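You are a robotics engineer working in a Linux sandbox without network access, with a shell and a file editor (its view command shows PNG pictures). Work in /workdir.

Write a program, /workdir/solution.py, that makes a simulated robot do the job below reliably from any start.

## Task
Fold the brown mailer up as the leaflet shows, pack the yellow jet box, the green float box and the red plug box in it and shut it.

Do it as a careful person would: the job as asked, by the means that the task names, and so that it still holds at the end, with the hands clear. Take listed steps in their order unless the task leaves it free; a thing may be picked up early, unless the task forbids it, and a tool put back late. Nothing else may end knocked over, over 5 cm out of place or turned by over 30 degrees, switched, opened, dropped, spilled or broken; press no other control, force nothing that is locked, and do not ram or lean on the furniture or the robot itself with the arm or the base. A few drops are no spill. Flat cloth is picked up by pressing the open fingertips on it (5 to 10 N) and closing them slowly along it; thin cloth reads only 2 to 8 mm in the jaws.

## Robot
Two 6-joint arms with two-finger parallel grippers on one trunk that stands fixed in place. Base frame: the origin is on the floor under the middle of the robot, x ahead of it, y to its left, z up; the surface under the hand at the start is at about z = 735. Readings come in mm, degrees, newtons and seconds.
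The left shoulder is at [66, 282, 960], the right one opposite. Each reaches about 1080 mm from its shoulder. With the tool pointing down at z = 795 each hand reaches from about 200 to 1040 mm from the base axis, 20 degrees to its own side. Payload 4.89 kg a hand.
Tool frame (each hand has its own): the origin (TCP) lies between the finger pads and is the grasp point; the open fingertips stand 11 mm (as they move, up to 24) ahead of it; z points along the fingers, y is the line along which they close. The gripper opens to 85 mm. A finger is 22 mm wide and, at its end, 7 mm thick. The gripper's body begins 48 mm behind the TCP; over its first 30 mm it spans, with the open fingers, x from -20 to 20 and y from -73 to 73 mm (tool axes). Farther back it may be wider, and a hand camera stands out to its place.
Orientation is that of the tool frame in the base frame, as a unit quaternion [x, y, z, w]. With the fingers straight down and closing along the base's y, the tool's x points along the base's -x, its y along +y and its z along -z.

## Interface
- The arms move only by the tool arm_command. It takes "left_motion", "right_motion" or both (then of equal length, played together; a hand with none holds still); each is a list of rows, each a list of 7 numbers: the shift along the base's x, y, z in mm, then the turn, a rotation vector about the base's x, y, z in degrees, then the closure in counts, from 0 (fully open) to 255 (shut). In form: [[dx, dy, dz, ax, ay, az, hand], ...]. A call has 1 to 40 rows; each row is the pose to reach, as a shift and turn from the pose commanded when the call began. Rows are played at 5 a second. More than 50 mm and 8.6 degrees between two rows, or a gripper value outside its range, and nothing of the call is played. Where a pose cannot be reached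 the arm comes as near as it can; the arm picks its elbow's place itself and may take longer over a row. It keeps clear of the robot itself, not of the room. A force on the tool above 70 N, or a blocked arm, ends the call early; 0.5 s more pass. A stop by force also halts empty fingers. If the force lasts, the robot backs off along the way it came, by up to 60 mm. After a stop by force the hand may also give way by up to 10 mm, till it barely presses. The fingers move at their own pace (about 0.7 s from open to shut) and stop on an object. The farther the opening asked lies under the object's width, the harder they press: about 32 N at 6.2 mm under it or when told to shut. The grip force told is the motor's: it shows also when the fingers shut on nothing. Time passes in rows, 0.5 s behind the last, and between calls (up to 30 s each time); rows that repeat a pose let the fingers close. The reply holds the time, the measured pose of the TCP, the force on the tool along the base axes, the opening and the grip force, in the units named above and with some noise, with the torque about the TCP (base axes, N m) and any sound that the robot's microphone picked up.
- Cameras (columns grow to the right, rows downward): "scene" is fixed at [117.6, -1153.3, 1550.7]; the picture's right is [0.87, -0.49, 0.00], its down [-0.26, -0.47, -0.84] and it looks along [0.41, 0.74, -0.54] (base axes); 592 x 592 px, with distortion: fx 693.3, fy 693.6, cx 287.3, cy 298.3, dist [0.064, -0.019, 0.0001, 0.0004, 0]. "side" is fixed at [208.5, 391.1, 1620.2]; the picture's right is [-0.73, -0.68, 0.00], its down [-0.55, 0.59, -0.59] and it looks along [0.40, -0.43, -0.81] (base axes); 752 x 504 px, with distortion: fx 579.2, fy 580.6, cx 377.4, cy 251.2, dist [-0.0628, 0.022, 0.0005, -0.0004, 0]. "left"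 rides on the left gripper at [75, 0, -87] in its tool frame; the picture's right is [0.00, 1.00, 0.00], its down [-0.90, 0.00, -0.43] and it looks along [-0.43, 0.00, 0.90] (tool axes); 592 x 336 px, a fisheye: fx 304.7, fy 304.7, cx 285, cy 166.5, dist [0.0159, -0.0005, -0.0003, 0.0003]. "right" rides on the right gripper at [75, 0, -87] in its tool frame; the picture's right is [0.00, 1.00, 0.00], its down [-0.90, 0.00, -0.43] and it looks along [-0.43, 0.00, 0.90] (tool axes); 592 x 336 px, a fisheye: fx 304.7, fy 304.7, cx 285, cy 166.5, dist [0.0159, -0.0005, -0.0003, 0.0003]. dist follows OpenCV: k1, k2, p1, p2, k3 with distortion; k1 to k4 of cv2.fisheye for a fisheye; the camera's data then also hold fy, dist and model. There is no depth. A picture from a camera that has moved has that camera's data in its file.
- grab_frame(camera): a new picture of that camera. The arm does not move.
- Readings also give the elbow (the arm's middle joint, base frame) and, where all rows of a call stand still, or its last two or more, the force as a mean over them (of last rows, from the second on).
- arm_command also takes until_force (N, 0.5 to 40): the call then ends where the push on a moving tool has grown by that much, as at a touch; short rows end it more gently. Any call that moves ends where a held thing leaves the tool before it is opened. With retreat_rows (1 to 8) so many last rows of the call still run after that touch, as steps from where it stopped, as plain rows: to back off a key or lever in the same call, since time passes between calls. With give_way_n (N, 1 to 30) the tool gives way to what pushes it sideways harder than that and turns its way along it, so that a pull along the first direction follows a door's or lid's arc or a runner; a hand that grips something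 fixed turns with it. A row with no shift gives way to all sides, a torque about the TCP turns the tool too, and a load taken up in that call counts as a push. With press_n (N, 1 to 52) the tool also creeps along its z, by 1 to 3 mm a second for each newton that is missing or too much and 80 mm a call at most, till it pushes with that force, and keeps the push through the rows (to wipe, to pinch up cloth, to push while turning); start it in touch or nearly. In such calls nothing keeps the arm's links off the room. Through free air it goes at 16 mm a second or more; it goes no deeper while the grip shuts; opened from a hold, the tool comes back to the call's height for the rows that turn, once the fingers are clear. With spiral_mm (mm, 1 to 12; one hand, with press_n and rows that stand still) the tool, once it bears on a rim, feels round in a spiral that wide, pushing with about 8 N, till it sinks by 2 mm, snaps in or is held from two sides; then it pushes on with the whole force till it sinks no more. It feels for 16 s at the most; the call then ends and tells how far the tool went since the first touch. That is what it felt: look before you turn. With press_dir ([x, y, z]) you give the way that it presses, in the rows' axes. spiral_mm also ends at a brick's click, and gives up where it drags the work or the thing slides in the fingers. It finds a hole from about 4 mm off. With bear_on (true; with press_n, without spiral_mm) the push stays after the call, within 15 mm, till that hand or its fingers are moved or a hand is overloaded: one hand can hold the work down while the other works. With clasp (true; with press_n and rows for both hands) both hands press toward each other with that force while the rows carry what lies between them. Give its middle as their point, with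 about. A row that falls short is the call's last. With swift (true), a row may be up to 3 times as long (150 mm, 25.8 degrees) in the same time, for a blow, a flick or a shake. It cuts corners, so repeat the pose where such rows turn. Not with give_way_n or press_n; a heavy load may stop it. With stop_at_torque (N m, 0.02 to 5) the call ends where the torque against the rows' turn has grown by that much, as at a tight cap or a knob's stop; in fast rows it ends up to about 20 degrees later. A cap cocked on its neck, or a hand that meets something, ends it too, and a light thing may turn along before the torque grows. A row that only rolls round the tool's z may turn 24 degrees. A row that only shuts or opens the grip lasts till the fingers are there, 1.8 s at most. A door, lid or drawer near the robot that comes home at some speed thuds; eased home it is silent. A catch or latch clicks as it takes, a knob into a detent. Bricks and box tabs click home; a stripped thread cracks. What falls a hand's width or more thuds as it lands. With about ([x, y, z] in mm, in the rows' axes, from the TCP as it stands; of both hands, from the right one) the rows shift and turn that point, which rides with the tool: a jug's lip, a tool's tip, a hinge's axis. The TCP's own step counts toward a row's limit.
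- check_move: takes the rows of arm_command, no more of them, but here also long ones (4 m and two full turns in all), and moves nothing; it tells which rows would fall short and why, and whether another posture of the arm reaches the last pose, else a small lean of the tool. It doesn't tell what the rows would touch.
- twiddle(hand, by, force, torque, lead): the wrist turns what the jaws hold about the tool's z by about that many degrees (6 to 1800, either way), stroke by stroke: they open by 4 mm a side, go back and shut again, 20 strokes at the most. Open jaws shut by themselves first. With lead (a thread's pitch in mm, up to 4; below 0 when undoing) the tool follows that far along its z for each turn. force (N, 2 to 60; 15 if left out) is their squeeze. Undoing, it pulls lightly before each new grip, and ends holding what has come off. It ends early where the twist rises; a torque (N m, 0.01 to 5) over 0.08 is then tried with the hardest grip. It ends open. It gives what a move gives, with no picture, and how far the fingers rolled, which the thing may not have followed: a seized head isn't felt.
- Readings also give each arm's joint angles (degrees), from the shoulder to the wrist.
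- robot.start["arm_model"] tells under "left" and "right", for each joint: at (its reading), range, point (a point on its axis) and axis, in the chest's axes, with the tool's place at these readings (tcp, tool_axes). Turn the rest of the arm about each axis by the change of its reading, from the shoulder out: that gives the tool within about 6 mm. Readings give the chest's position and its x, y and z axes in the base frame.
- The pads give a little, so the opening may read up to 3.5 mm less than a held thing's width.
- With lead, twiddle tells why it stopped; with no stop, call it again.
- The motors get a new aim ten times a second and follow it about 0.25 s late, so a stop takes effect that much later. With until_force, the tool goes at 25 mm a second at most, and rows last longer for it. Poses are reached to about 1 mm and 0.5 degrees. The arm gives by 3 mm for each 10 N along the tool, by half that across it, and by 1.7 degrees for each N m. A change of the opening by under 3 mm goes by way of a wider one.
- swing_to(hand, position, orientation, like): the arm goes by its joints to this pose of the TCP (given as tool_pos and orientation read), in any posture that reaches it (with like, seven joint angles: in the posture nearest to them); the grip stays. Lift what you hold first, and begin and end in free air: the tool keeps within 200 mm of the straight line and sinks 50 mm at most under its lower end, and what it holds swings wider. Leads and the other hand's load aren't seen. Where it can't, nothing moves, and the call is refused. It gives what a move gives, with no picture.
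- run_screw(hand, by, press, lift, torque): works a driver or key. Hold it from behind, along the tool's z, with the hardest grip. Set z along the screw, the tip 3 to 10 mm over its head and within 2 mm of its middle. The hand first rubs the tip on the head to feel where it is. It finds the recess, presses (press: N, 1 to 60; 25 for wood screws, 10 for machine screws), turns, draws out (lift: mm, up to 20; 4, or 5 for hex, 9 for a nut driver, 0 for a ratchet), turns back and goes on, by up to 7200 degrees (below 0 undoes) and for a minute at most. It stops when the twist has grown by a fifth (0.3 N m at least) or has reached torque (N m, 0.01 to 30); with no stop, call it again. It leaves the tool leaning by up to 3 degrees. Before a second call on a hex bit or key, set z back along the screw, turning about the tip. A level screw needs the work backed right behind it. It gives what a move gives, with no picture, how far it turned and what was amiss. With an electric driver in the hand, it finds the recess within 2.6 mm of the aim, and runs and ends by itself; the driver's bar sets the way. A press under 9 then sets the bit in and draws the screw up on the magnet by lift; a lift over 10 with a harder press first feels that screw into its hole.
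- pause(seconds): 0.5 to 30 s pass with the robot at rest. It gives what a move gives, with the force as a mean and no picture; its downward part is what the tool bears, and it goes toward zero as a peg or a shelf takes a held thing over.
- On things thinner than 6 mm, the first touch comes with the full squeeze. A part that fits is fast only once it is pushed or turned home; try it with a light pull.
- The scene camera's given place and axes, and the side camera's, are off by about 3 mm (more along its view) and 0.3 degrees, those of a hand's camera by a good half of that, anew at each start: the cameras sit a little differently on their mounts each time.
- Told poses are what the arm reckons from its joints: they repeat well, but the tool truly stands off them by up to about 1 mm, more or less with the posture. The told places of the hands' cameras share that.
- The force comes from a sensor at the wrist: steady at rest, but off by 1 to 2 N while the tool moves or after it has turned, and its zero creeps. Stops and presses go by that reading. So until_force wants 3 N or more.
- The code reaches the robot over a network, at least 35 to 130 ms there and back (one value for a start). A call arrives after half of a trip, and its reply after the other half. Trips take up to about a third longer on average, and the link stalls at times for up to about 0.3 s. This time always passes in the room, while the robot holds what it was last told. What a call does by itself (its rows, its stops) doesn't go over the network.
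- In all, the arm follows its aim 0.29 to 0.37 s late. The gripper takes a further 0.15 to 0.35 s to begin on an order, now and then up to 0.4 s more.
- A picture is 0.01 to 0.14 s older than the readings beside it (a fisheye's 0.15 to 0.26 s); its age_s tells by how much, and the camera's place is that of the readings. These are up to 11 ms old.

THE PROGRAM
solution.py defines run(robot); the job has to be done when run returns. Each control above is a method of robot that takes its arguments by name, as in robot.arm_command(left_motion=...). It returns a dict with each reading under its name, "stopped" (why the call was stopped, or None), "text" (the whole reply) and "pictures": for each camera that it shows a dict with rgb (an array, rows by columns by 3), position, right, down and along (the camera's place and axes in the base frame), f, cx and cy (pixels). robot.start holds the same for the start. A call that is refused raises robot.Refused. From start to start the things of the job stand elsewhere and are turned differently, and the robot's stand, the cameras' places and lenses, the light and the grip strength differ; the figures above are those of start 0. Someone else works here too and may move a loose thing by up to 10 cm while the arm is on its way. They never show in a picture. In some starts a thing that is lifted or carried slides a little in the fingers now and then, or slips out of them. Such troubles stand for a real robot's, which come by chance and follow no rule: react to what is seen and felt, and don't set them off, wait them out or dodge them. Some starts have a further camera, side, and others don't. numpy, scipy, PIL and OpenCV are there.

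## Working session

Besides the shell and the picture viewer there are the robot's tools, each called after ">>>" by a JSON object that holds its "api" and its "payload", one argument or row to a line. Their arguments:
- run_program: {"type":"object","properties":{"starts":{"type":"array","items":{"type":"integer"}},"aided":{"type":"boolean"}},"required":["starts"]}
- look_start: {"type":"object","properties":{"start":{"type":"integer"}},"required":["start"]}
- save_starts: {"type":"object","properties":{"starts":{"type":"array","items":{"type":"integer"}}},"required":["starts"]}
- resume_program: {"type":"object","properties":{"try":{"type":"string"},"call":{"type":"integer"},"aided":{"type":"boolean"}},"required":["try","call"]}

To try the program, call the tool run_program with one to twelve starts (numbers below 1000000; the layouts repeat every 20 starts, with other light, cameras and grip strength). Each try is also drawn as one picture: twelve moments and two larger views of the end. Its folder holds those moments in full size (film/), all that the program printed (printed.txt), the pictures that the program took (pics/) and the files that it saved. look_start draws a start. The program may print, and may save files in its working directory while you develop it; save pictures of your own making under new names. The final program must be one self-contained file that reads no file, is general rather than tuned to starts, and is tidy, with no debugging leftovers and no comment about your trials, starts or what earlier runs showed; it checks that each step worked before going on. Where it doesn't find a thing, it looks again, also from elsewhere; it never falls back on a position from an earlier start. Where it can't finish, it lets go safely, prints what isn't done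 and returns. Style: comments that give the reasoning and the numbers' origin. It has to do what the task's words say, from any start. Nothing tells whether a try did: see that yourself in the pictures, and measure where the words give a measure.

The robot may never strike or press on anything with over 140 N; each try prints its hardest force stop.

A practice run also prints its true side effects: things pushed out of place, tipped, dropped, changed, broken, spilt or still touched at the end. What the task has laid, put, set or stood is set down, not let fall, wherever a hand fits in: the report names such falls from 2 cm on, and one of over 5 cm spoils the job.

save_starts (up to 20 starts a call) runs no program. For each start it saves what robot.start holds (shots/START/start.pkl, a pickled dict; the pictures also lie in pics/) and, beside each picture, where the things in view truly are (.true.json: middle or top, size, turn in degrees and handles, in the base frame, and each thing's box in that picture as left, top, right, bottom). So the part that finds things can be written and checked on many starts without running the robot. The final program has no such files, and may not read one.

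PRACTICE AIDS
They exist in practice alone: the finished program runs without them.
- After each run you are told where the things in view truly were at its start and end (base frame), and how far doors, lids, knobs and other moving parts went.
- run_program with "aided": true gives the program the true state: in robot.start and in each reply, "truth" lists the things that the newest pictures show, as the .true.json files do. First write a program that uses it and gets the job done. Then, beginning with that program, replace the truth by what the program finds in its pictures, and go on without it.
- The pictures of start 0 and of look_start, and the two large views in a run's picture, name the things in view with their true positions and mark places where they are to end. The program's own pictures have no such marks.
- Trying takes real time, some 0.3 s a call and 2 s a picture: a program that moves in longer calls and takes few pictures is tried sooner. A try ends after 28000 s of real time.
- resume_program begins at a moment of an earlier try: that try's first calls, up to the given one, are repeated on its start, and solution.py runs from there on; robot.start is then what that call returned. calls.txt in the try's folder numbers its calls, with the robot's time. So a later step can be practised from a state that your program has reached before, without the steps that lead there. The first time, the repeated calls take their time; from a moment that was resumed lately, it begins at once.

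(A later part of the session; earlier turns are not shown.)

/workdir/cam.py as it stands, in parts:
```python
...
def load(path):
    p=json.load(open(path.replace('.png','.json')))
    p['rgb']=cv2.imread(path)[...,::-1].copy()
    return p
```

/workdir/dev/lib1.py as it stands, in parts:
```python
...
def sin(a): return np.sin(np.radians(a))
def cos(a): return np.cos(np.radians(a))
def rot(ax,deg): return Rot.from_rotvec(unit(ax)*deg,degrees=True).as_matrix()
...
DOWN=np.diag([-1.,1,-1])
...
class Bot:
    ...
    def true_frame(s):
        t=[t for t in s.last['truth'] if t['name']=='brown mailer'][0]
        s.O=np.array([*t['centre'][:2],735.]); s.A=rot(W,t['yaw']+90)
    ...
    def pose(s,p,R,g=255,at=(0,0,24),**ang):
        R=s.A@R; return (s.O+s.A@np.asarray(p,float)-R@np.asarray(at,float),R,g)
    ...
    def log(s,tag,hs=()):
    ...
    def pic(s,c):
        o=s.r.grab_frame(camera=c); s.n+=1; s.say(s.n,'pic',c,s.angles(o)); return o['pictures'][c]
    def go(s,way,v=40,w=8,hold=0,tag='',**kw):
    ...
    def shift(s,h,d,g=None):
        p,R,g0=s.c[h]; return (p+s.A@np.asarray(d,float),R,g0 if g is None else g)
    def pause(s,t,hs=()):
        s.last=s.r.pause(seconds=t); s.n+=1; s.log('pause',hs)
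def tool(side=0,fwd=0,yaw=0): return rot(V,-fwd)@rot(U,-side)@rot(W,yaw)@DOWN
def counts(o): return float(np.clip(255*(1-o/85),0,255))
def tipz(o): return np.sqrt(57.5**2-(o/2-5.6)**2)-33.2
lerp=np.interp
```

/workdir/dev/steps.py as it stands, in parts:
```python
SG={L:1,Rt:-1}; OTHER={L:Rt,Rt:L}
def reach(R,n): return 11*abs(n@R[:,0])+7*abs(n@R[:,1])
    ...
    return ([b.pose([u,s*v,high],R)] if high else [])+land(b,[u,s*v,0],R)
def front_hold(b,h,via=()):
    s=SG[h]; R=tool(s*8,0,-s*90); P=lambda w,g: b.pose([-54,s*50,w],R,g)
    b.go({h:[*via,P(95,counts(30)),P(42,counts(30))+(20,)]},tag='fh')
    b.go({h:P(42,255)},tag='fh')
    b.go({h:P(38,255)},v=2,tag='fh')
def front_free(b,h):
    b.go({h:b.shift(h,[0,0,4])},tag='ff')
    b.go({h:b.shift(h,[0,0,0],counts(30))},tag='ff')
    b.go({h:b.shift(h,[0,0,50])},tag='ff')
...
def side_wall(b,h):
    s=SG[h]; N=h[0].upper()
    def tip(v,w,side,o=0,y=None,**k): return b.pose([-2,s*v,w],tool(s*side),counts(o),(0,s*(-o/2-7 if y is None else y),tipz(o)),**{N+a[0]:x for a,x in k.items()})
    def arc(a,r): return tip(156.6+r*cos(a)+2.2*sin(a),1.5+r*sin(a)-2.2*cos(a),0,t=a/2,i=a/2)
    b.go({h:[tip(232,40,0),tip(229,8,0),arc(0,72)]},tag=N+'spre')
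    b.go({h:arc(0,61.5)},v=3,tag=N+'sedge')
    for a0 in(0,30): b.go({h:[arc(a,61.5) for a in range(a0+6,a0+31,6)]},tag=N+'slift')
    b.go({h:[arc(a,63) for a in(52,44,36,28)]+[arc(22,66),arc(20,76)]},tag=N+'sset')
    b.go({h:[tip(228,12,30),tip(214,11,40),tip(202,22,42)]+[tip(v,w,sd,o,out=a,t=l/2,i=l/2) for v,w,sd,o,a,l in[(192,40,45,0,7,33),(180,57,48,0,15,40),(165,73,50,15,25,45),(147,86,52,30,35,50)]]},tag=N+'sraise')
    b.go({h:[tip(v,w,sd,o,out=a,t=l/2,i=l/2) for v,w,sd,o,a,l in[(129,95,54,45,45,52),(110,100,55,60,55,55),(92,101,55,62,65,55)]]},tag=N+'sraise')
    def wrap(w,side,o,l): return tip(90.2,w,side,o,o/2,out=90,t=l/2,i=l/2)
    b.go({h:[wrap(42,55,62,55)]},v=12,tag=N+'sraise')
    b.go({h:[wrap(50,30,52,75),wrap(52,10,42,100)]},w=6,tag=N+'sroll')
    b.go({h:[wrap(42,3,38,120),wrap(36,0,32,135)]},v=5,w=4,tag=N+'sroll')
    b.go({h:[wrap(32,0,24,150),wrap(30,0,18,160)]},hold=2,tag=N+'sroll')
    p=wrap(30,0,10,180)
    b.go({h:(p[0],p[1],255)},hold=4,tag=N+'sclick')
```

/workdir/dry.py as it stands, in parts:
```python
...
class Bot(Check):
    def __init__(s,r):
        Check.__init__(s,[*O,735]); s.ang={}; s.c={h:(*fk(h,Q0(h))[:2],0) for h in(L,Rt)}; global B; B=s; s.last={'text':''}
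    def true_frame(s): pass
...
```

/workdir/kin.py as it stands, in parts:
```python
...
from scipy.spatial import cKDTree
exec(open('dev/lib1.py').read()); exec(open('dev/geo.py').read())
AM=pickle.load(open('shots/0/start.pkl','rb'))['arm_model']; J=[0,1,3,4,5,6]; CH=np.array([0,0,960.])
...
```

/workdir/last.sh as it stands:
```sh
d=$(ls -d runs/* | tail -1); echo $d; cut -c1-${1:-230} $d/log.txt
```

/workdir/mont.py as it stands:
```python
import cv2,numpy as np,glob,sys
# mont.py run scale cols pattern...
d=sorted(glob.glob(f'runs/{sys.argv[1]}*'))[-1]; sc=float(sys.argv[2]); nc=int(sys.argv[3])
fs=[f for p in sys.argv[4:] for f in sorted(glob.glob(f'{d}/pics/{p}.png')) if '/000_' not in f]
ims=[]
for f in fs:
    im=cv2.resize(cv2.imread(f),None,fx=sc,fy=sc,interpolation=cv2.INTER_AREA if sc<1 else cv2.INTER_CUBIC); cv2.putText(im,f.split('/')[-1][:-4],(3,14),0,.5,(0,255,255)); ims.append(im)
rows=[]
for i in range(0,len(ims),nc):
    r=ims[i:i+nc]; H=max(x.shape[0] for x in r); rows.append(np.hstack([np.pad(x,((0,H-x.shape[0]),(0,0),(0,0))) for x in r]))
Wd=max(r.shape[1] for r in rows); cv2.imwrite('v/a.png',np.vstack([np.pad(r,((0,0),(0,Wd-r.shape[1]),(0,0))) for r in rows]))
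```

View /workdir/start0/pics/000_side.png

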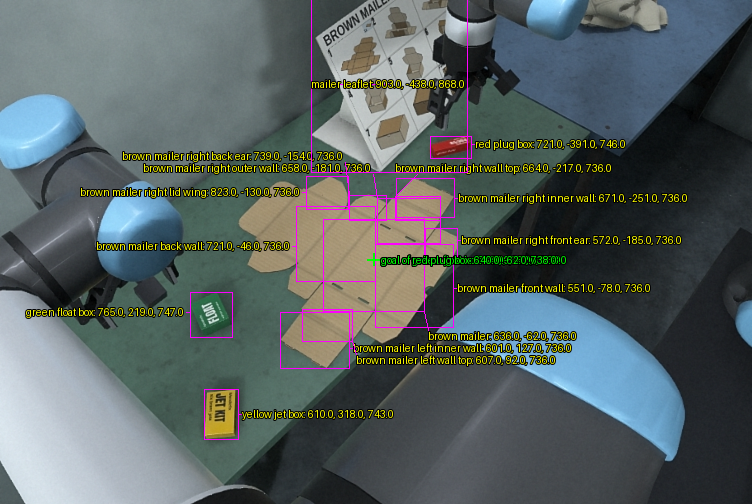

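```bash
cd /workdir; python3 - <<'E'
s=open('dev/lib1.py').read()
old="""s.log(tag+'(left)',list(way)); i+=int(re.search(r'row (\\d+)',why).group(1))-1; continue"""
new="""s.log(tag+'(left)',list(way)); top=min(N,i+int(re.search(r'row (\\d+)',why).group(1)))
                far=lambda k: sum(np.linalg.norm(r[k][0]-s.c[h][0])+200*np.linalg.norm(r[k][1]-s.c[h][1]) for h,r in rows.items())
                i=min(range(i,top),key=far); continue"""
assert old in s
open('dev/lib1.py','w').write(s.replace(old,new))
E
cat > dev/e8.py <<'E'
RESUME=('020_start14',74)
def run(robot):
    b=Bot(robot); b.pic(Rt); h=Rt; s=-1
    def P(w,fwd,o=9,v=85): return b.pose([-24,s*v,w],tool(0,fwd),counts(o),(15,0,-48))
    b.go({h:P(88,30,18,81.5)},v=6,w=5,tag='tilt')
    b.go({h:P(78,30,18,81.5)},v=6,w=5,tag='tilt')
    b.go({h:P(78,30)},hold=4,tag='cl')
    for w in(72,68,64,60,56,52):
        b.go({h:P(w,30)},v=2,hold=3,tag=str(w))
    b.pause(3,[Rt]); b.pic('scene')
    b.go({h:P(68,30)},v=4,tag='up')
    b.go({h:P(68,30,30)},hold=5,tag='open')
    b.go({h:P(150,10,30)},tag='open')
    b.pic(Rt)
E
cat dev/lib1.py dev/steps.py dev/e8.py > solution.py
```

```text
(no output)
```

>>> {"api": "resume_program", "payload": {
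  "try": "020_start14",
  "call": 74,
  "aided": true
}}

```text
start 14: the program ran to its end; ended at 209 s after 20 calls; force stops 0; side effects: parts mailer front is still touched; picture: runs/024_start14/film.png
truly, at the start (base frame, mm): brown mailer middle [510.0, 83.0, 736.0], turned -90.0 degrees; yellow jet box middle [510.0, 402.0, 743.0], turned -81.0 degrees; brown mailer inside top [514.0, 83.0, 738.0], turned -90.0 degrees; green float box middle [678.0, 319.0, 747.0], turned -146.0 degrees; red plug box middle [494.0, -287.0, 746.0], turned -45.0 degrees; brown mailer left inner wall middle [509.0, 275.0, 736.0], turned to 0.0 degrees (shut 90.0, open 0.0); brown mailer left wall top middle [509.0, 240.0, 736.0], turned to 0.0 degrees (shut 90.0, open 0.0); brown mailer left outer wall middle [510.0, 204.0, 736.0], turned to -0.0 degrees (shut 90.0, open 0.0); brown mailer left front ear middle [425.0, 192.0, 736.0], turned to -0.0 degrees (shut 90.0, open 0.0); brown mailer left back ear middle [595.0, 192.0, 736.0], turned to 0.0 degrees (shut 90.0, open 0.0); brown mailer left lid wing middle [681.0, 184.0, 736.0], turned to 0.0 degrees (shut 90.0, open 0.0); mailer leaflet middle [747.0, -348.0, 868.0], turned -91.0 degrees; brown mailer right back ear middle [595.0, -25.0, 736.0], turned to 0.0 degrees (shut 90.0, open 0.0); brown mailer front wall middle [424.0, 83.0, 736.0], turned to -0.0 degrees (shut 90.0, open 0.0); brown mailer right lid wing middle [682.0, -17.0, 736.0], turned to 0.0 degrees (shut 90.0, open 0.0); brown mailer back wall middle [597.0, 83.0, 736.0], turned to -0.0 degrees (shut 90.0, open 0.0)
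truly, at the end (base frame, mm): brown mailer middle [515.0, 84.0, 737.0], turned -91.0 degrees; yellow jet box middle [510.0, 402.0, 743.0], turned -81.0 degrees; brown mailer inside top [519.0, 84.0, 739.0], turned -91.0 degrees; green float box middle [678.0, 319.0, 747.0], turned -146.0 degrees; red plug box middle [494.0, -287.0, 746.0], turned -45.0 degrees; brown mailer right wall top middle [512.0, -2.0, 803.0], turned to 83.7 degrees (shut 90.0, open 0.0); brown mailer left front ear middle [486.0, 170.0, 768.0], turned to 86.9 degrees (shut 90.0, open 0.0); brown mailer front wall middle [461.0, 85.0, 769.0], turned to 91.1 degrees (shut 90.0, open 0.0); brown mailer right lid wing middle [574.0, -18.0, 856.0], turned to 0.0 degrees (shut 90.0, open 0.0); brown mailer right inner wall middle [513.0, 2.0, 771.0], turned to 95.6 degrees (shut 90.0, open 0.0); brown mailer right outer wall middle [513.0, -5.0, 770.0], turned to 89.6 degrees (shut 90.0, open 0.0); brown mailer right front ear middle [483.0, -1.0, 768.0], turned to 89.5 degrees (shut 90.0, open 0.0); brown mailer left back ear middle [549.0, 170.0, 771.0], turned to 85.5 degrees (shut 90.0, open 0.0); brown mailer left outer wall middle [517.0, 205.0, 738.0], turned to 0.4 degrees (shut 90.0, open 0.0); brown mailer lid middle [576.0, 83.0, 856.0], turned to 0.7 degrees (shut 90.0, open 0.0); brown mailer back wall middle [571.0, 83.0, 771.0], turned to 85.3 degrees (shut 90.0, open 0.0)
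truly, parts that move: brown mailer left inner wall turns from 90 (shut) to 0 (open) degrees: 0 at the start, 0 to 0 on the way, 0 at the end; brown mailer left wall top turns from 90 (shut) to 0 (open) degrees: 0 at the start, 0 to 0 on the way, 0 at the end; brown mailer left outer wall turns from 90 (shut) to 0 (open) degrees: -0 at the start, -0 to 0.4 on the way, 0.4 at the end; brown mailer left front ear turns from 90 (shut) to 0 (open) degrees: -0 at the start, -0 to 87 on the way, 86.9 at the end; brown mailer left back ear turns from 90 (shut) to 0 (open) degrees: 0 at the start, 0 to 85.5 on the way, 85.5 at the end; brown mailer left lid wing turns from 90 (shut) to 0 (open) degrees: 0 at the start, 0 to 0 on the way, 0 at the end; brown mailer right back ear turns from 90 (shut) to 0 (open) degrees: 0 at the start, 0 to 0 on the way, 0 at the end; brown mailer front wall turns from 90 (shut) to 0 (open) degrees: -0 at the start, -0 to 91.1 on the way, 91.1 at the end
```

```bash
cd /workdir; sh last.sh 260
```

```text
runs/024_start14
75 pic right B=85 F=90 Lbe=86 Lfe=87 Rfe=90 Ri=129 Ro=90 Rt=41 [([515,84,736],-91,0)]
76 tilt(left) t=176.2/9 | r tip[-2.0,-80.7,31.2] e[0.0,0.0,0.0] F[-0.4,-0.5,-1.0] o18.7 Rt=34 [([515,83,737],-91,0)]
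77 tilt t=178.3/16 | r tip[24.1,-80.9,34.0] e[-0.9,0.5,0.9] F[-3.1,2.3,1.6] o18.7 Ri=130 [([517,83,737],-91,0)]
78 tilt t=179.4/19 | r tip[25.4,-81.2,24.6] e[0.3,0.2,1.5] F[-2.2,2.3,3.9] o18.7 Ri=128 Rt=39 [([516,83,736],-91,0)]
79 cl(left) t=182.4/27 | r tip[25.2,-85.2,23.2] e[0.0,0.0,0.0] F[-1.8,1.3,1.0] o12.5 Ri=125 Rt=51 [([516,83,737],-91,0)]
80 cl(left) t=184.1/34 | r tip[24.6,-84.2,23.3] e[0.0,0.0,0.0] F[-0.4,-0.1,1.0] o12.5  [([515,83,737],-91,0)]
81 cl(left) t=185.8/38 | r tip[24.7,-84.6,23.3] e[0.0,0.0,0.0] F[-1.0,-0.2,1.0] o12.0 
82 cl t=187.6/43 | r tip[24.5,-85.6,23.3] e[-0.5,-0.6,0.2] F[-1.1,0.5,0.5] o9.1 Ri=121 Rt=59 [([515,84,737],-91,0)]
83 72 t=189.5/49 | r tip[24.9,-85.3,22.4] e[-0.2,-0.4,5.2] F[-2.2,-0.9,12.2] o9.1 Ri=119 Rt=60 [([515,84,736],-91,0)]
84 68 t=191.2/54 | r tip[25.4,-85.3,19.2] e[0.2,-0.4,6.0] F[-3.3,-2.6,13.2] o9.1 
85 64 t=192.9/59 | r tip[25.8,-85.2,15.4] e[0.6,-0.3,6.2] F[-2.4,-2.2,14.5] o9.1 
86 60 t=194.6/65 | r tip[26.0,-85.3,13.9] e[0.8,-0.4,8.7] F[0.2,-2.7,18.5] o9.1 Ri=118 Rt=62
87 56 t=196.3/70 | r tip[25.7,-85.1,11.8] e[0.6,-0.1,10.6] F[-1.5,-0.8,22.9] o9.6 Ri=101 Rt=79
88 52 t=198.0/76 | r tip[25.6,-85.0,11.3] e[0.6,-0.1,14.2] F[-2.5,-2.3,30.6] o9.6 TXT:heard: click, click Ri=100 Rt=81
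89 pause t=201.7/86 | r tip[25.4,-85.1,10.9] e[0.4,-0.2,13.8] F[-1.7,-2.0,29.8] o9.6 Ri=96 Rt=84
90 pic scene 
91 up t=204.3/96 | r tip[25.5,-85.4,13.2] e[0.5,-0.4,0.1] F[-0.6,-0.5,0.5] o9.6 Ri=96 Rt=85 [([515,84,738],-91,1)]
92 open t=207.5/104 | r tip[25.2,-85.4,13.7] e[0.2,-0.4,0.6] F[-0.5,-0.0,-0.0] o30.0 F=91 Ro=90 Rt=84 [([515,84,737],-91,1)]
93 open t=208.8/107 | r tip[3.4,-85.7,81.7] e[-0.0,-0.8,-0.0] F[-0.6,0.4,0.5] o30.0 
94 pic right 
```

```bash
cd /workdir
python3 - <<'E'
import json,glob
for f in sorted(glob.glob('shots/14/pics/*.true.json'))[:4]:
    d=json.load(open(f))
    for t in (d if isinstance(d,list) else d.get('things',d)):
        if 'box' in t['name'] or 'inside' in t['name']: print(f[-20:],t)
E
```

```text
s/000_left.true.json {'name': 'yellow jet box', 'centre': [510.0, 402.0, 743.0], 'size': [70.0, 45.0, 17.0], 'yaw': -81.0, 'tilt': 0, 'foot_top_z': [735.0, 752.0], 'box': [332, 81, 401, 137]}
s/000_left.true.json {'name': 'brown mailer inside', 'top': [514.0, 83.0, 738.0], 'size': [132.0, 81.0], 'yaw': -90.0}
s/000_left.true.json {'name': 'green float box', 'centre': [678.0, 319.0, 747.0], 'size': [60.0, 50.0, 24.0], 'yaw': -146.0, 'tilt': 0, 'foot_top_z': [735.0, 759.0], 'box': [259, 208, 320, 265]}
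s/000_left.true.json {'name': 'red plug box', 'centre': [494.0, -287.0, 746.0], 'size': [85.0, 22.0, 22.0], 'yaw': -45.0, 'tilt': 0, 'foot_top_z': [735.0, 757.0], 'box': [-64, 99, -44, 148]}
/000_right.true.json {'name': 'yellow jet box', 'centre': [510.0, 402.0, 743.0], 'size': [70.0, 45.0, 17.0], 'yaw': -81.0, 'tilt': 0, 'foot_top_z': [735.0, 752.0], 'box': [568, 14, 611, 64]}
/000_right.true.json {'name': 'brown mailer inside', 'top': [514.0, 83.0, 738.0], 'size': [132.0, 81.0], 'yaw': -90.0}
/000_right.true.json {'name': 'green float box', 'centre': [678.0, 319.0, 747.0], 'size': [60.0, 50.0, 24.0], 'yaw': -146.0, 'tilt': 0, 'foot_top_z': [735.0, 759.0], 'box': [533, 99, 566, 149]}
/000_right.true.json {'name': 'red plug box', 'centre': [494.0, -287.0, 746.0], 'size': [85.0, 22.0, 22.0], 'yaw': -45.0, 'tilt': 0, 'foot_top_z': [735.0, 757.0], 'box': [139, -57, 202, 10]}
/000_scene.true.json {'name': 'yellow jet box', 'centre': [510.0, 402.0, 743.0], 'size': [70.0, 45.0, 17.0], 'yaw': -81.0, 'tilt': 0, 'foot_top_z': [735.0, 752.0], 'box': [35, 208, 78, 236]}
/000_scene.true.json {'name': 'brown mailer inside', 'top': [514.0, 83.0, 738.0], 'size': [132.0, 81.0], 'yaw': -90.0}
/000_scene.true.json {'name': 'green float box', 'centre': [678.0, 319.0, 747.0], 'size': [60.0, 50.0, 24.0], 'yaw': -146.0, 'tilt': 0, 'foot_top_z': [735.0, 759.0], 'box': [132, 188, 165, 216]}
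/000_scene.true.json {'name': 'red plug box', 'centre': [494.0, -287.0, 746.0], 'size': [85.0, 22.0, 22.0], 'yaw': -45.0, 'tilt': 0, 'foot_top_z': [735.0, 757.0], 'box': [277, 405, 336, 429]}
s/000_side.true.json {'name': 'yellow jet box', 'centre': [510.0, 402.0, 743.0], 'size': [70.0, 45.0, 17.0], 'yaw': -81.0, 'tilt': 0, 'foot_top_z': [735.0, 752.0], 'box': [318, 329, 341, 351]}
s/000_side.true.json {'name': 'brown mailer inside', 'top': [514.0, 83.0, 738.0], 'size': [132.0, 81.0], 'yaw': -90.0}
s/000_side.true.json {'name': 'green float box', 'centre': [678.0, 319.0, 747.0], 'size': [60.0, 50.0, 24.0], 'yaw': -146.0, 'tilt': 0, 'foot_top_z': [735.0, 759.0], 'box': [297, 296, 316, 311]}
s/000_side.true.json {'name': 'red plug box', 'centre': [494.0, -287.0, 746.0], 'size': [85.0, 22.0, 22.0], 'yaw': -45.0, 'tilt': 0, 'foot_top_z': [735.0, 757.0]}
```

```bash
cd /workdir; python3 mont.py 024 1 2 '*right' '*scene'
```

```text
(no output)
```

View /workdir/v/a.png

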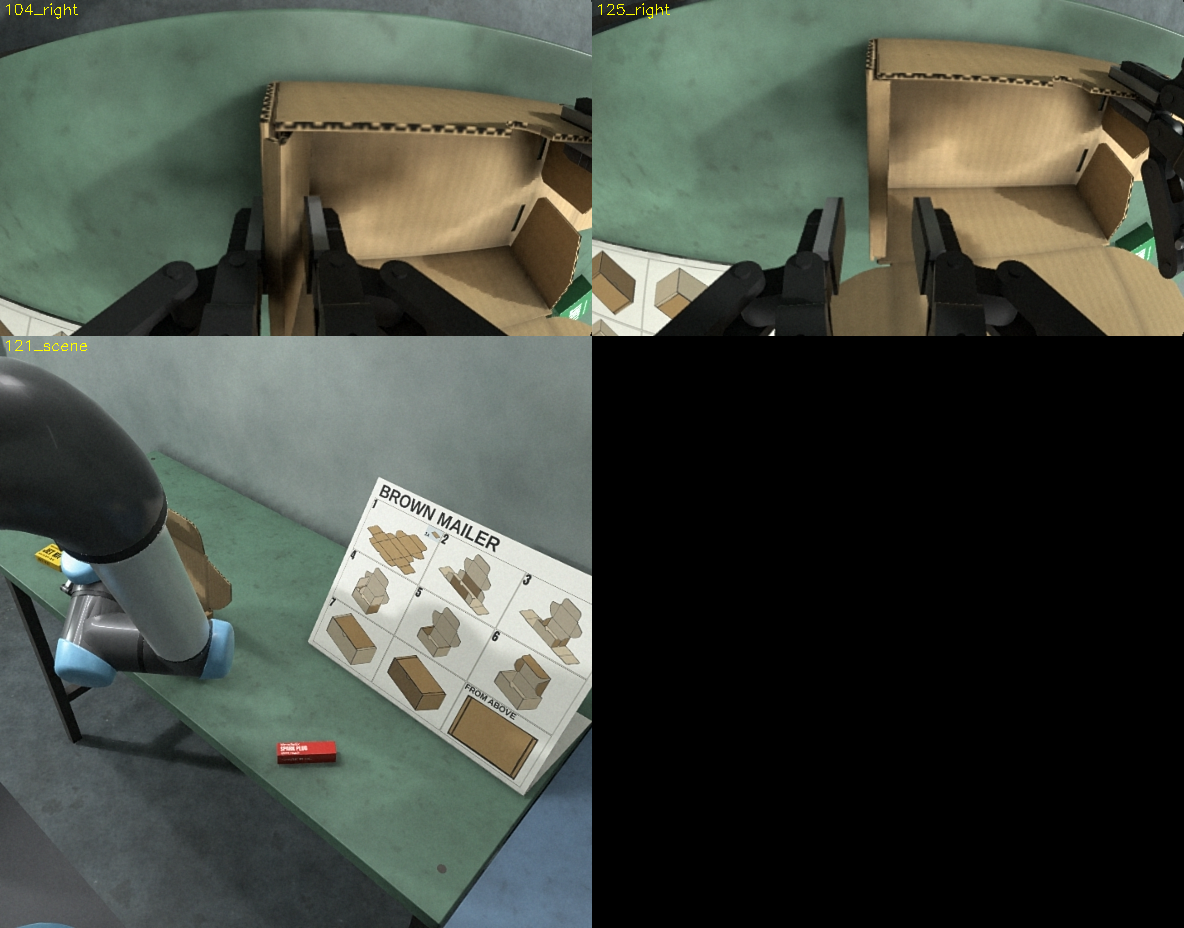

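```bash
cd /workdir; python3 - <<'E'
s=open('dev/steps.py').read()
i=s.index("    b.go({h:[wrap(32,0,24,150)")
s=s[:i]+'''    def palm(w,o,fwd=34,v=85): return b.pose([10,s*v,w],tool(0,fwd),counts(o),**{N+'t':90,N+'i':90})
    b.go({h:[wrap(34,0,24,150),palm(36,18,34,81.5),palm(28,18,34,84.5)]},v=8,tag=N+'stilt')
    b.go({h:palm(28,9,34,84.5)},hold=3,tag=N+'spinch')
    b.go({h:palm(0,9)},v=4,hold=6,tag=N+'sclick')
    b.go({h:palm(11,9)},v=6,tag=N+'sup')
    b.go({h:palm(11,24)},hold=2,tag=N+'sopen')
    b.go({h:[palm(40,24),palm(100,24,10)]},tag=N+'sup')
def wing(b,h,top=160):
    s=SG[h]; nm=h[0].upper()+'w'
    def sweep(psi,r=42,gap=0,w=116):
        d=np.array([-sin(psi),s*cos(psi),0]); n=np.array([cos(psi),s*sin(psi),0])
        R=tool(s*lerp(psi,[0,90,150],[45,45,25]),lerp(psi,[0,60,150],[-10,0,35])); du=-12*cos(psi)*(gap==0)
        return b.pose(np.array([60+du,s*77.3,w])+r*d+(1.5+reach(R,n)+gap)*n,R,**{nm:psi if not gap else 0 if psi<45 else 92,'B':87-du/2,'Lid':0})
    b.go({h:[sweep(0,90,25,130),sweep(0,42,25)]},tag=nm+'pre')
    b.go({h:[sweep(a) for a in(15,30,45)]},v=15,tag=nm)
    b.go({h:[sweep(a) for a in range(60,136,15)]},tag=nm)
    b.go({h:[sweep(a) for a in(145,top-5,top)]},hold=15,tag=nm)
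    b.go({h:[sweep(a) for a in(145,130,115,100)]+[sweep(85,gap=3),sweep(80,w=130,gap=35)]},tag=nm+'rel')
def tuck(b,h):
    s=SG[h]
    def held(a,T,g=255,r=33):
        t=a+T; return b.pose([59+104.5*cos(a)+r*cos(t),s*10,66.3+104.5*sin(a)+r*sin(t)],tool(0,t-90,-s*90),g,B=85,Lid=a-85,T=T)
    b.go({h:[b.pose([40,s*170,260],tool(s*15,0,-s*45),0),held(85,10,0,90),held(85,10,0)]},tag='Tpre')
    b.go({h:held(85,10)},tag='Tpinch')
    b.go({h:[held(lerp(T,[10,122],[85,38]),T) for T in np.linspace(20,122,11)]},hold=12,tag='Tfold')
    b.go({h:[held(lerp(T,[70,122],[68,38]),T) for T in np.linspace(112,70,5)]},tag='Tback')
    b.go({h:held(68,70,counts(40))},tag='Topen')
    b.go({h:held(68,70,counts(40),100)},tag='Toff')
def ridge_hold(b,h):
    s=SG[h]; R=tool(s*22,0,-s*90); P=lambda w: b.pose([-6,s*84,w],R,counts(55),(-11,0,tipz(55)))
    return [P(115),P(78)+(20,),P(61)+(4,)]
def shut(b,h):
    s=SG[h]; H=np.array([59,0,66.3])
    def vee(phi,T,f,o=42,g=None,up=0):
        a1=max(90-phi-f,0); a2=90-T+phi+f; d=o/(np.tan(np.radians(a1))+np.tan(np.radians(a2))); R=tool(0,f,-s*90)
        c=H+104.5*np.array([-cos(phi),0,sin(phi)])+2.6*np.array([sin(phi-T/2),0,cos(phi-T/2)])+W*up
        o2=g or o
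        return b.pose(c,R,counts(o2),(0,s*(-o2/2+d*np.tan(np.radians(a2))),tipz(o2)-d),B=85,Lid=95-phi,T=T if not up else 70)
    b.go({h:[vee(105,100,-15,42,70,60),vee(105,100,-15,42,70,30)]},tag='Cpre')
    b.go({h:[vee(105,100,-15,42,70),vee(95,110,-15,42,70),vee(85,112,-15,42,70)]},v=8,tag='Cdown')
    b.go({h:[vee(85,112,-15,42,56),vee(85,112,-15)]},hold=3,tag='Cvee')
    b.pic('scene')
    F=lambda p: float(np.clip(57-p,-15,15))
    for r in((78,71),(64,57,50),(43,36),(30,26,22)): b.go({h:[vee(p,114,F(p)) for p in r]},tag='Carc')
    b.pic('scene')
    def press(phi,f,o,a=62): return b.pose(H+[-a*cos(phi),0,a*sin(phi)+1.5],tool(0,f,-s*90),counts(o),(0,s*o/2,tipz(o)),Lid=95-phi,T=88+phi)
    b.go({h:[press(21,10,60),press(20,5,80)]},hold=3,tag='Crel')
    b.go({h:[press(p,0,80) for p in(15,10,5,0,-4)]},hold=10,tag='Cpress')
    b.go({h:b.shift(h,[0,0,60])},v=10,tag='Cup')
def pack(b,h,name,v,w0):
    t=[t for t in b.r.start['truth']+b.items if t['name'].startswith(name)][0]; wd,ht=t['size'][1:]
    yaw=(t['yaw']+90)%180-90; R=rot(W,yaw)@DOWN; c=np.array([*t['centre'][:2],735.]); k=max(4,ht-16)
    P=lambda z,g:(c+W*(z+tipz(wd)),R,g)
    Q=lambda z,g,v=v:b.pose([4,v,z],tool(),g,(0,0,tipz(wd)))
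    b.go({h:[P(110,counts(wd+28)),P(k,counts(wd+28))+(25,)]},tag='pick')
    b.go({h:P(k,255)},tag='grip')
    b.go({h:[P(85+k,255),Q(85+k,255),Q(w0+k+6,255)+(20,),Q(w0+k-.5,255)+(3,)]},hold=1,tag='carry')
    b.go({h:Q(w0+k-.5,counts(wd+6))},hold=1,tag='let')
    b.go({h:[Q(90,counts(wd+6))+(25,),Q(110,counts(wd+6),SG[h]*220)]},tag='out')
'''
s=s.replace("b.pose([-2,s*v,w],tool(s*side)","b.pose([3,s*v,w],tool(s*side)")
s=s.replace("""def front_hold(b,h,via=()):
    s=SG[h]; R=tool(s*8,0,-s*90); P=lambda w,g: b.pose([-54,s*50,w],R,g)""","""def front_hold(b,h,via=(),lean=8):
    s=SG[h]; R=tool(s*lean,0,-s*90); P=lambda w,g: b.pose([-54,s*(54-lean/2),w],R,g)""")
open('dev/steps.py','w').write(s)
s=open('dev/lib1.py').read().replace('tries<4','tries<8'); open('dev/lib1.py','w').write(s)
E
cat > dev/e9.py <<'E'
RESUME=('024_start14',94)
def run(robot):
    b=Bot(robot); b.ang=dict(F=90,B=85,T=11,Lfe=90,Lbe=90,Rfe=90,Rbe=90,Ro=90,Rt=90,Ri=90)
    b.items=[dict(name='yellow',centre=[510,402],size=[70,45,17],yaw=-81),dict(name='green',centre=[678,319],size=[60,50,24],yaw=-146),dict(name='red',centre=[494,-287],size=[85,22,22],yaw=-45)]
    b.go({Rt:b.pose([0,-160,120],tool(-8,0,45),counts(30))},tag='tr')
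    front_free(b,L)
    b.go({L:b.pose([10,210,110],tool(10))},tag='tr')
    front_hold(b,Rt)
    b.pic(L); b.pause(.5); b.true_frame()
    side_wall(b,L)
    front_free(b,Rt)
    b.go({L:b.pose([0,220,120],tool()),Rt:b.pose([-20,-220,120],tool())},tag='tr')
    b.true_frame()
    pack(b,Rt,'red',-28,3); pack(b,L,'yellow',18,3); pack(b,L,'green',18,20)
    b.true_frame()
    for h in(L,Rt):
        front_hold(b,OTHER[h],lean=22)
        b.go({h:b.pose([30,SG[h]*200,200],tool(SG[h]*35,10),0)},tag='tr')
        b.pic(h)
        wing(b,h)
        b.go({h:b.pose([-20,SG[h]*200,150],tool(SG[h]*35,10),0)},tag='tr')
        b.pic(h)
        if h==L:
            front_free(b,Rt); b.go({Rt:b.pose([-30,-220,130],tool(-25))},tag='tr')
    tuck(b,Rt); b.pic('scene')
    front_free(b,L)
    b.go({L:[b.pose([-54,110,100],tool(22,0,-90),counts(55))]+ridge_hold(b,L)},tag='ridge')
    b.pic(L); b.pause(.5); b.true_frame()
    shut(b,Rt)
    b.go({L:b.shift(L,[0,20,60],counts(70))},tag='end')
    b.pause(10); b.pic(L); b.pic('scene')
E
sed -i "s/global B; B=s; s.last={'text':''}/global B; B=s; s.last={'text':''}; s.r=type('R',(),{'start':{'truth':[]}})/" dry.py
cat dev/steps.py dev/e9.py > /tmp/x.py; python3 dry.py /tmp/x.py 515,83 Lsclick.0,Tfold.10,Cdown.0,Carc.2 Lstilt,Lsclick,carry,let,Lw,T,C,ridge,fh | cut -c1-200
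```

```text
fh.0 |l |r q[33,24,108,136,83,-57]
fh.1 |l |r q[33,29,110,144,83,-57]
fh.0 |l |r q[33,29,110,144,83,-57] F*0 F:pad0
fh.0 |l |r q[33,30,110,144,83,-57] F*0 F:pad0
Lstilt.0 |l q[15,24,119,143,90,15] Lfe:pad4 Lbe:pad4 Lo*1 Lo:pad1 Lt:pad2 Li*0 Li:pad2 |r F*0 F:pad0 HH48
Lstilt.1 |l Lfe:pad4 Lbe:pad4 Lo*1 Lo:pad1 Lt:pad2 |r F*0 F:pad0 HH49
Lstilt.2 |l q[19,33,137,203,101,16] Lo:pad4 Li:pad4 |r F*0 F:pad0
Lsclick.0 |l q[19,39,137,208,101,16] base*0 base:pad2 F:link0 Lfe*3 Lfe:body0 Lbe*3 Lbe:pad3 Lo*0 Lo:pad0 Lt:body0 Li*0 Li:pad0 |r F*0 F:pad0
carry.0 |l |r q[0,9,128,137,90,45]
carry.1 |l |r
carry.2 |l |r
carry.3 |l |r q[34,40,96,135,90,34]
let.0 |l |r q[34,40,96,135,90,34] Rt:coup3 Ri:coup2
carry.0 |l q[-15,9,129,138,90,-96] |r
carry.1 |l |r
carry.2 |l |r
carry.3 |l q[21,31,114,145,90,21] base*1 |r
let.0 |l q[21,31,114,145,90,21] Lt:coup4 Li:coup3 |r
carry.0 |l q[-3,29,100,128,90,31] |r
carry.1 |l |r
carry.2 |l |r
carry.3 |l q[21,28,114,142,90,21] |r
let.0 |l q[21,28,114,142,90,21] |r
fh.0 |l |r q[28,23,116,149,71,-61]
fh.1 |l |r q[28,29,117,157,71,-61]
fh.0 |l |r q[28,29,117,157,71,-61] F*0 F:pad0
fh.0 |l |r q[28,30,117,157,71,-61] F*0 F:pad0 Rt:link5 Ri:link4
Lwpre.0 |l q[-15,25,105,107,49,-20] |r F*0 F:pad0 Rt:link5 Ri:link4
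Lwpre.1 |l q[-10,27,107,114,48,-14] |r F*0 F:pad0 Rt:link5 Ri:link4
Lw.0 |l q[-12,21,116,119,48,-16] Lw*0 Lw:pad5 |r F*0 F:pad0 Rt:link5 Ri:link4
Lw.1 |l Lw*0 |r F*0 F:pad0 Rt:link5 Ri:link4
Lw.2 |l q[-12,18,123,126,47,-16] Lw*0 |r F*0 F:pad0 Rt:link5 Ri:link4
Lw.0 |l q[-11,17,125,131,46,-16] Lw*0 |r F*0 F:pad0 Rt:link5 Ri:link4
Lw.1 |l Lw*0 |r F*0 F:pad0 Rt:link5 Ri:link4
Lw.2 |l Lw*0 |r F*0 F:pad0 Rt:link5 Ri:link4
Lw.3 |l Lw*0 |r F*0 F:pad0 Rt:link5 Ri:link4
Lw.4 |l Lw*0 |r F*0 F:pad0 Rt:link5 Ri:link4
Lw.5 |l q[2,19,138,187,61,2] Lw*0 |r F*0 F:pad0 Rt:link5 Ri:link4
Lw.0 |l q[5,21,138,194,66,5] Lw*1 |r F*0 F:pad0 Rt:link5 Ri:link4
Lw.1 |l Lw*1 |r F*0 F:pad0 Rt:link5 Ri:link4
Lw.2 |l q[8,22,136,196,69,7] Lw*1 |r F*0 F:pad0 Rt:link5 Ri:link4
Lwrel.0 |l q[5,21,138,194,66,5] Lw*1 |r F*0 F:pad0 Rt:link5 Ri:link4
Lwrel.1 |l Lw*0 |r F*0 F:pad0 Rt:link5 Ri:link4
Lwrel.2 |l Lw*0 |r F*0 F:pad0 Rt:link5 Ri:link4
Lwrel.3 |l Lw*0 |r F*0 F:pad0 Rt:link5 Ri:link4
Lwrel.4 |l |r F*0 F:pad0 Rt:link5 Ri:link4
Lwrel.5 |l q[-14,13,129,136,45,-20] |r F*0 F:pad0 Rt:link5 Ri:link4
fh.0 |l q[8,11,130,145,68,-81] |r
fh.1 |l q[8,19,133,155,68,-81] Lw:coup0 |r
fh.0 |l q[8,19,133,155,68,-81] F*0 F:pad0 Lw:coup0 |r
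fh.0 |l q[8,20,133,156,68,-81] F*0 F:pad0 Lt:link5 Li:link4 Lw:coup0 |r
Tpre.0 |l F*0 F:pad0 Lt:link5 Li:link4 Lw:coup0 |r q[14,10,99,114,75,-30]
Tpre.1 |l F*0 F:pad0 Lt:link5 Li:link4 Lw:coup1 |r
Tpre.2 |l F*0 F:pad0 Lt:link5 Li:link4 Lw:coup1 |r q[34,31,79,113,93,-56]
Tpinch.0 |l F*0 F:pad0 Lt:link5 Li:link4 Lw:coup1 |r q[34,31,79,113,93,-56] T*0 T:pad0
Tfold.0 |l F*0 F:pad0 Lt:link5 Li:link4 Lw:coup5 |r q[35,29,83,121,96,-56] T*0 T:pad0
Tfold.1 |l F*0 F:pad0 Lt:link5 Li:link4 |r T*0 T:pad0
Tfold.2 |l F*0 F:pad0 Lt:link5 Li:link4 |r T*0 T:pad0
Tfold.3 |l F*0 F:pad0 Lt:link5 Li:link4 |r T*0 T:pad0
Tfold.4 |l F*0 F:pad0 Lt:link5 Li:link4 |r T*0 T:pad0
Tfold.5 |l F*0 F:pad0 Lt:link5 Li:link4 |r T*0 T:pad0
Tfold.6 |l F*0 F:pad0 Lt:link5 Li:link4 |r T*0 T:pad0
Tfold.7 |l F*0 F:pad0 Lt:link5 Li:link4 |r T*0 T:pad0
Tfold.8 |l F*0 F:pad0 Lt:link5 Li:link4 |r T*0 T:pad0 HH44
Tfold.9 |l F*0 F:pad0 Lt:link5 Li:link4 |r T*0 T:pad0 HH35
Tfold.10 |l F*0 F:pad0 Lt:link5 Li:link4 |r q[44,52,99,214,131,-72] T*0 T:pad0 HH26
Tback.0 |l F*0 F:pad0 Lt:link5 Li:link4 |r q[44,48,101,207,129,-68] T*0 T:pad0 HH33
Tback.1 |l F*0 F:pad0 Lt:link5 Li:link4 |r T*0 T:pad0 HH40
Tback.2 |l F*0 F:pad0 Lt:link5 Li:link4 |r T*0 T:pad0 HH44
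Tback.3 |l F*0 F:pad0 Lt:link5 Li:link4 |r T*0 T:pad0 HH49
Tback.4 |l F*0 F:pad0 Lt:link5 Li:link4 |r q[43,33,104,175,121,-58] T*0 T:pad0
Topen.0 |l F*0 F:pad0 Lt:link5 Li:link4 |r q[43,33,104,175,121,-58]
Toff.0 |l F*0 F:pad0 Lt:link5 Li:link4 |r q[47,25,107,169,123,-55]
ridge.0 |l q[-1,6,134,140,68,-91] |r
ridge.1 |l |r
ridge.2 |l |r
ridge.3 |l q[1,19,128,147,68,-89] Lfe*0 Lbe*0 Lo*0 Lt*0 Li*1 |r
Cpre.0 |l Lfe*0 Lbe*0 Lo*0 Lt*0 Li*1 |r q[30,42,54,83,83,-61]
Cpre.1 |l Lfe*0 Lbe*0 Lo*0 Lt*0 Li*1 |r q[30,43,57,87,83,-61] T*2
Cdown.0 |l Lfe*0 Lbe*0 Lo*0 Lt*0 Li*1 |r q[30,44,60,91,83,-61] T*0
Cdown.1 |l Lfe*0 Lbe*0 Lo*0 Lt*0 Li*1 |r T*0
Cdown.2 |l Lfe*0 Lbe*0 Lo*0 Lt*0 Li*1 |r q[31,41,68,96,82,-60] T*0
Cvee.0 |l Lfe*0 Lbe*0 Lo*0 Lt*0 Li*1 |r q[32,40,69,96,82,-59] T*0
Cvee.1 |l Lfe*0 Lbe*0 Lo*0 Lt*0 Li*1 |r q[32,39,70,96,82,-59] Lid*0 Lid:pad4 T*0
Carc.0 |l Lfe*0 Lbe*0 Lo*0 Lt*0 Li*1 |r q[32,39,71,98,82,-59] Lid*0 T*0
Carc.1 |l Lfe*0 Lbe*0 Lo*0 Lt*0 Li*1 |r q[33,38,74,100,82,-58] Lid*0 T*0
Carc.0 |l Lfe*0 Lbe*0 Lo*0 Lt*0 Li*1 |r q[34,35,81,110,86,-56] Lid*0 T*0
Carc.1 |l Lfe*0 Lbe*0 Lo*0 Lt*0 Li*1 |r Lid*0 T*0
Carc.2 |l Lfe*0 Lbe*0 Lo*0 Lt*0 Li*1 |r q[38,31,94,130,94,-52] Lid*0 T*0
Carc.0 |l Lfe*0 Lbe*0 Lo*0 Lt*0 Li*1 |r q[41,30,99,140,99,-50] Lid*0 T*1
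Carc.1 |l Lfe*0 Lbe*0 Lo*0 Lt*0 Li*1 |r q[41,31,100,142,100,-50] Lid*0 T*1
Carc.0 |l Lfe*0 Lbe*0 Lo*0 Lt*0 Li*1 |r q[41,31,101,143,100,-50] Lid*0 T*1
Carc.1 |l Lfe*0 Lbe*0 Lo*0 Lt*0 Li*1 |r Lid*0 T*1 T:pad5
Carc.2 |l Lfe*0 Lbe*0 Lo*0 Lt*0 Li*1 |r q[41,32,101,144,100,-50] Lid*0 T*1 T:pad4
Crel.0 |l Lfe*0 Lbe*0 Lo*0 Lt*0 Li*1 |r q[41,32,100,139,96,-50] Lid*0
Crel.1 |l Lfe*0 Lbe*0 Lo*0 Lt*0 Li*1 |r q[40,32,98,134,93,-50] Lid*0
Cpress.0 |l Lfe*0 Lbe*0 Lo*0 Lt*0 Li*1 |r q[39,33,96,128,90,-51] Lid*0
Cpress.1 |l Lfe*0 Lbe*0 Lo*0 Lt*0 Li*1 |r Lid*0
Cpress.2 |l Lfe*0 Lbe*0 Lo*0 Lt*0 Li*1 |r Lid*0
Cpress.3 |l Lfe*0 Lbe*0 Lo*0 Lt*0 Li*1 |r Lid*0
Cpress.4 |l Lfe*0 Lbe*0 Lo*0 Lt*0 Li*1 |r q[39,34,97,131,90,-51] Lid*0
Cup.0 |l Lfe*0 Lbe*0 Lo*0 Lt*0 Li*1 |r q[39,30,94,124,90,-51]
```

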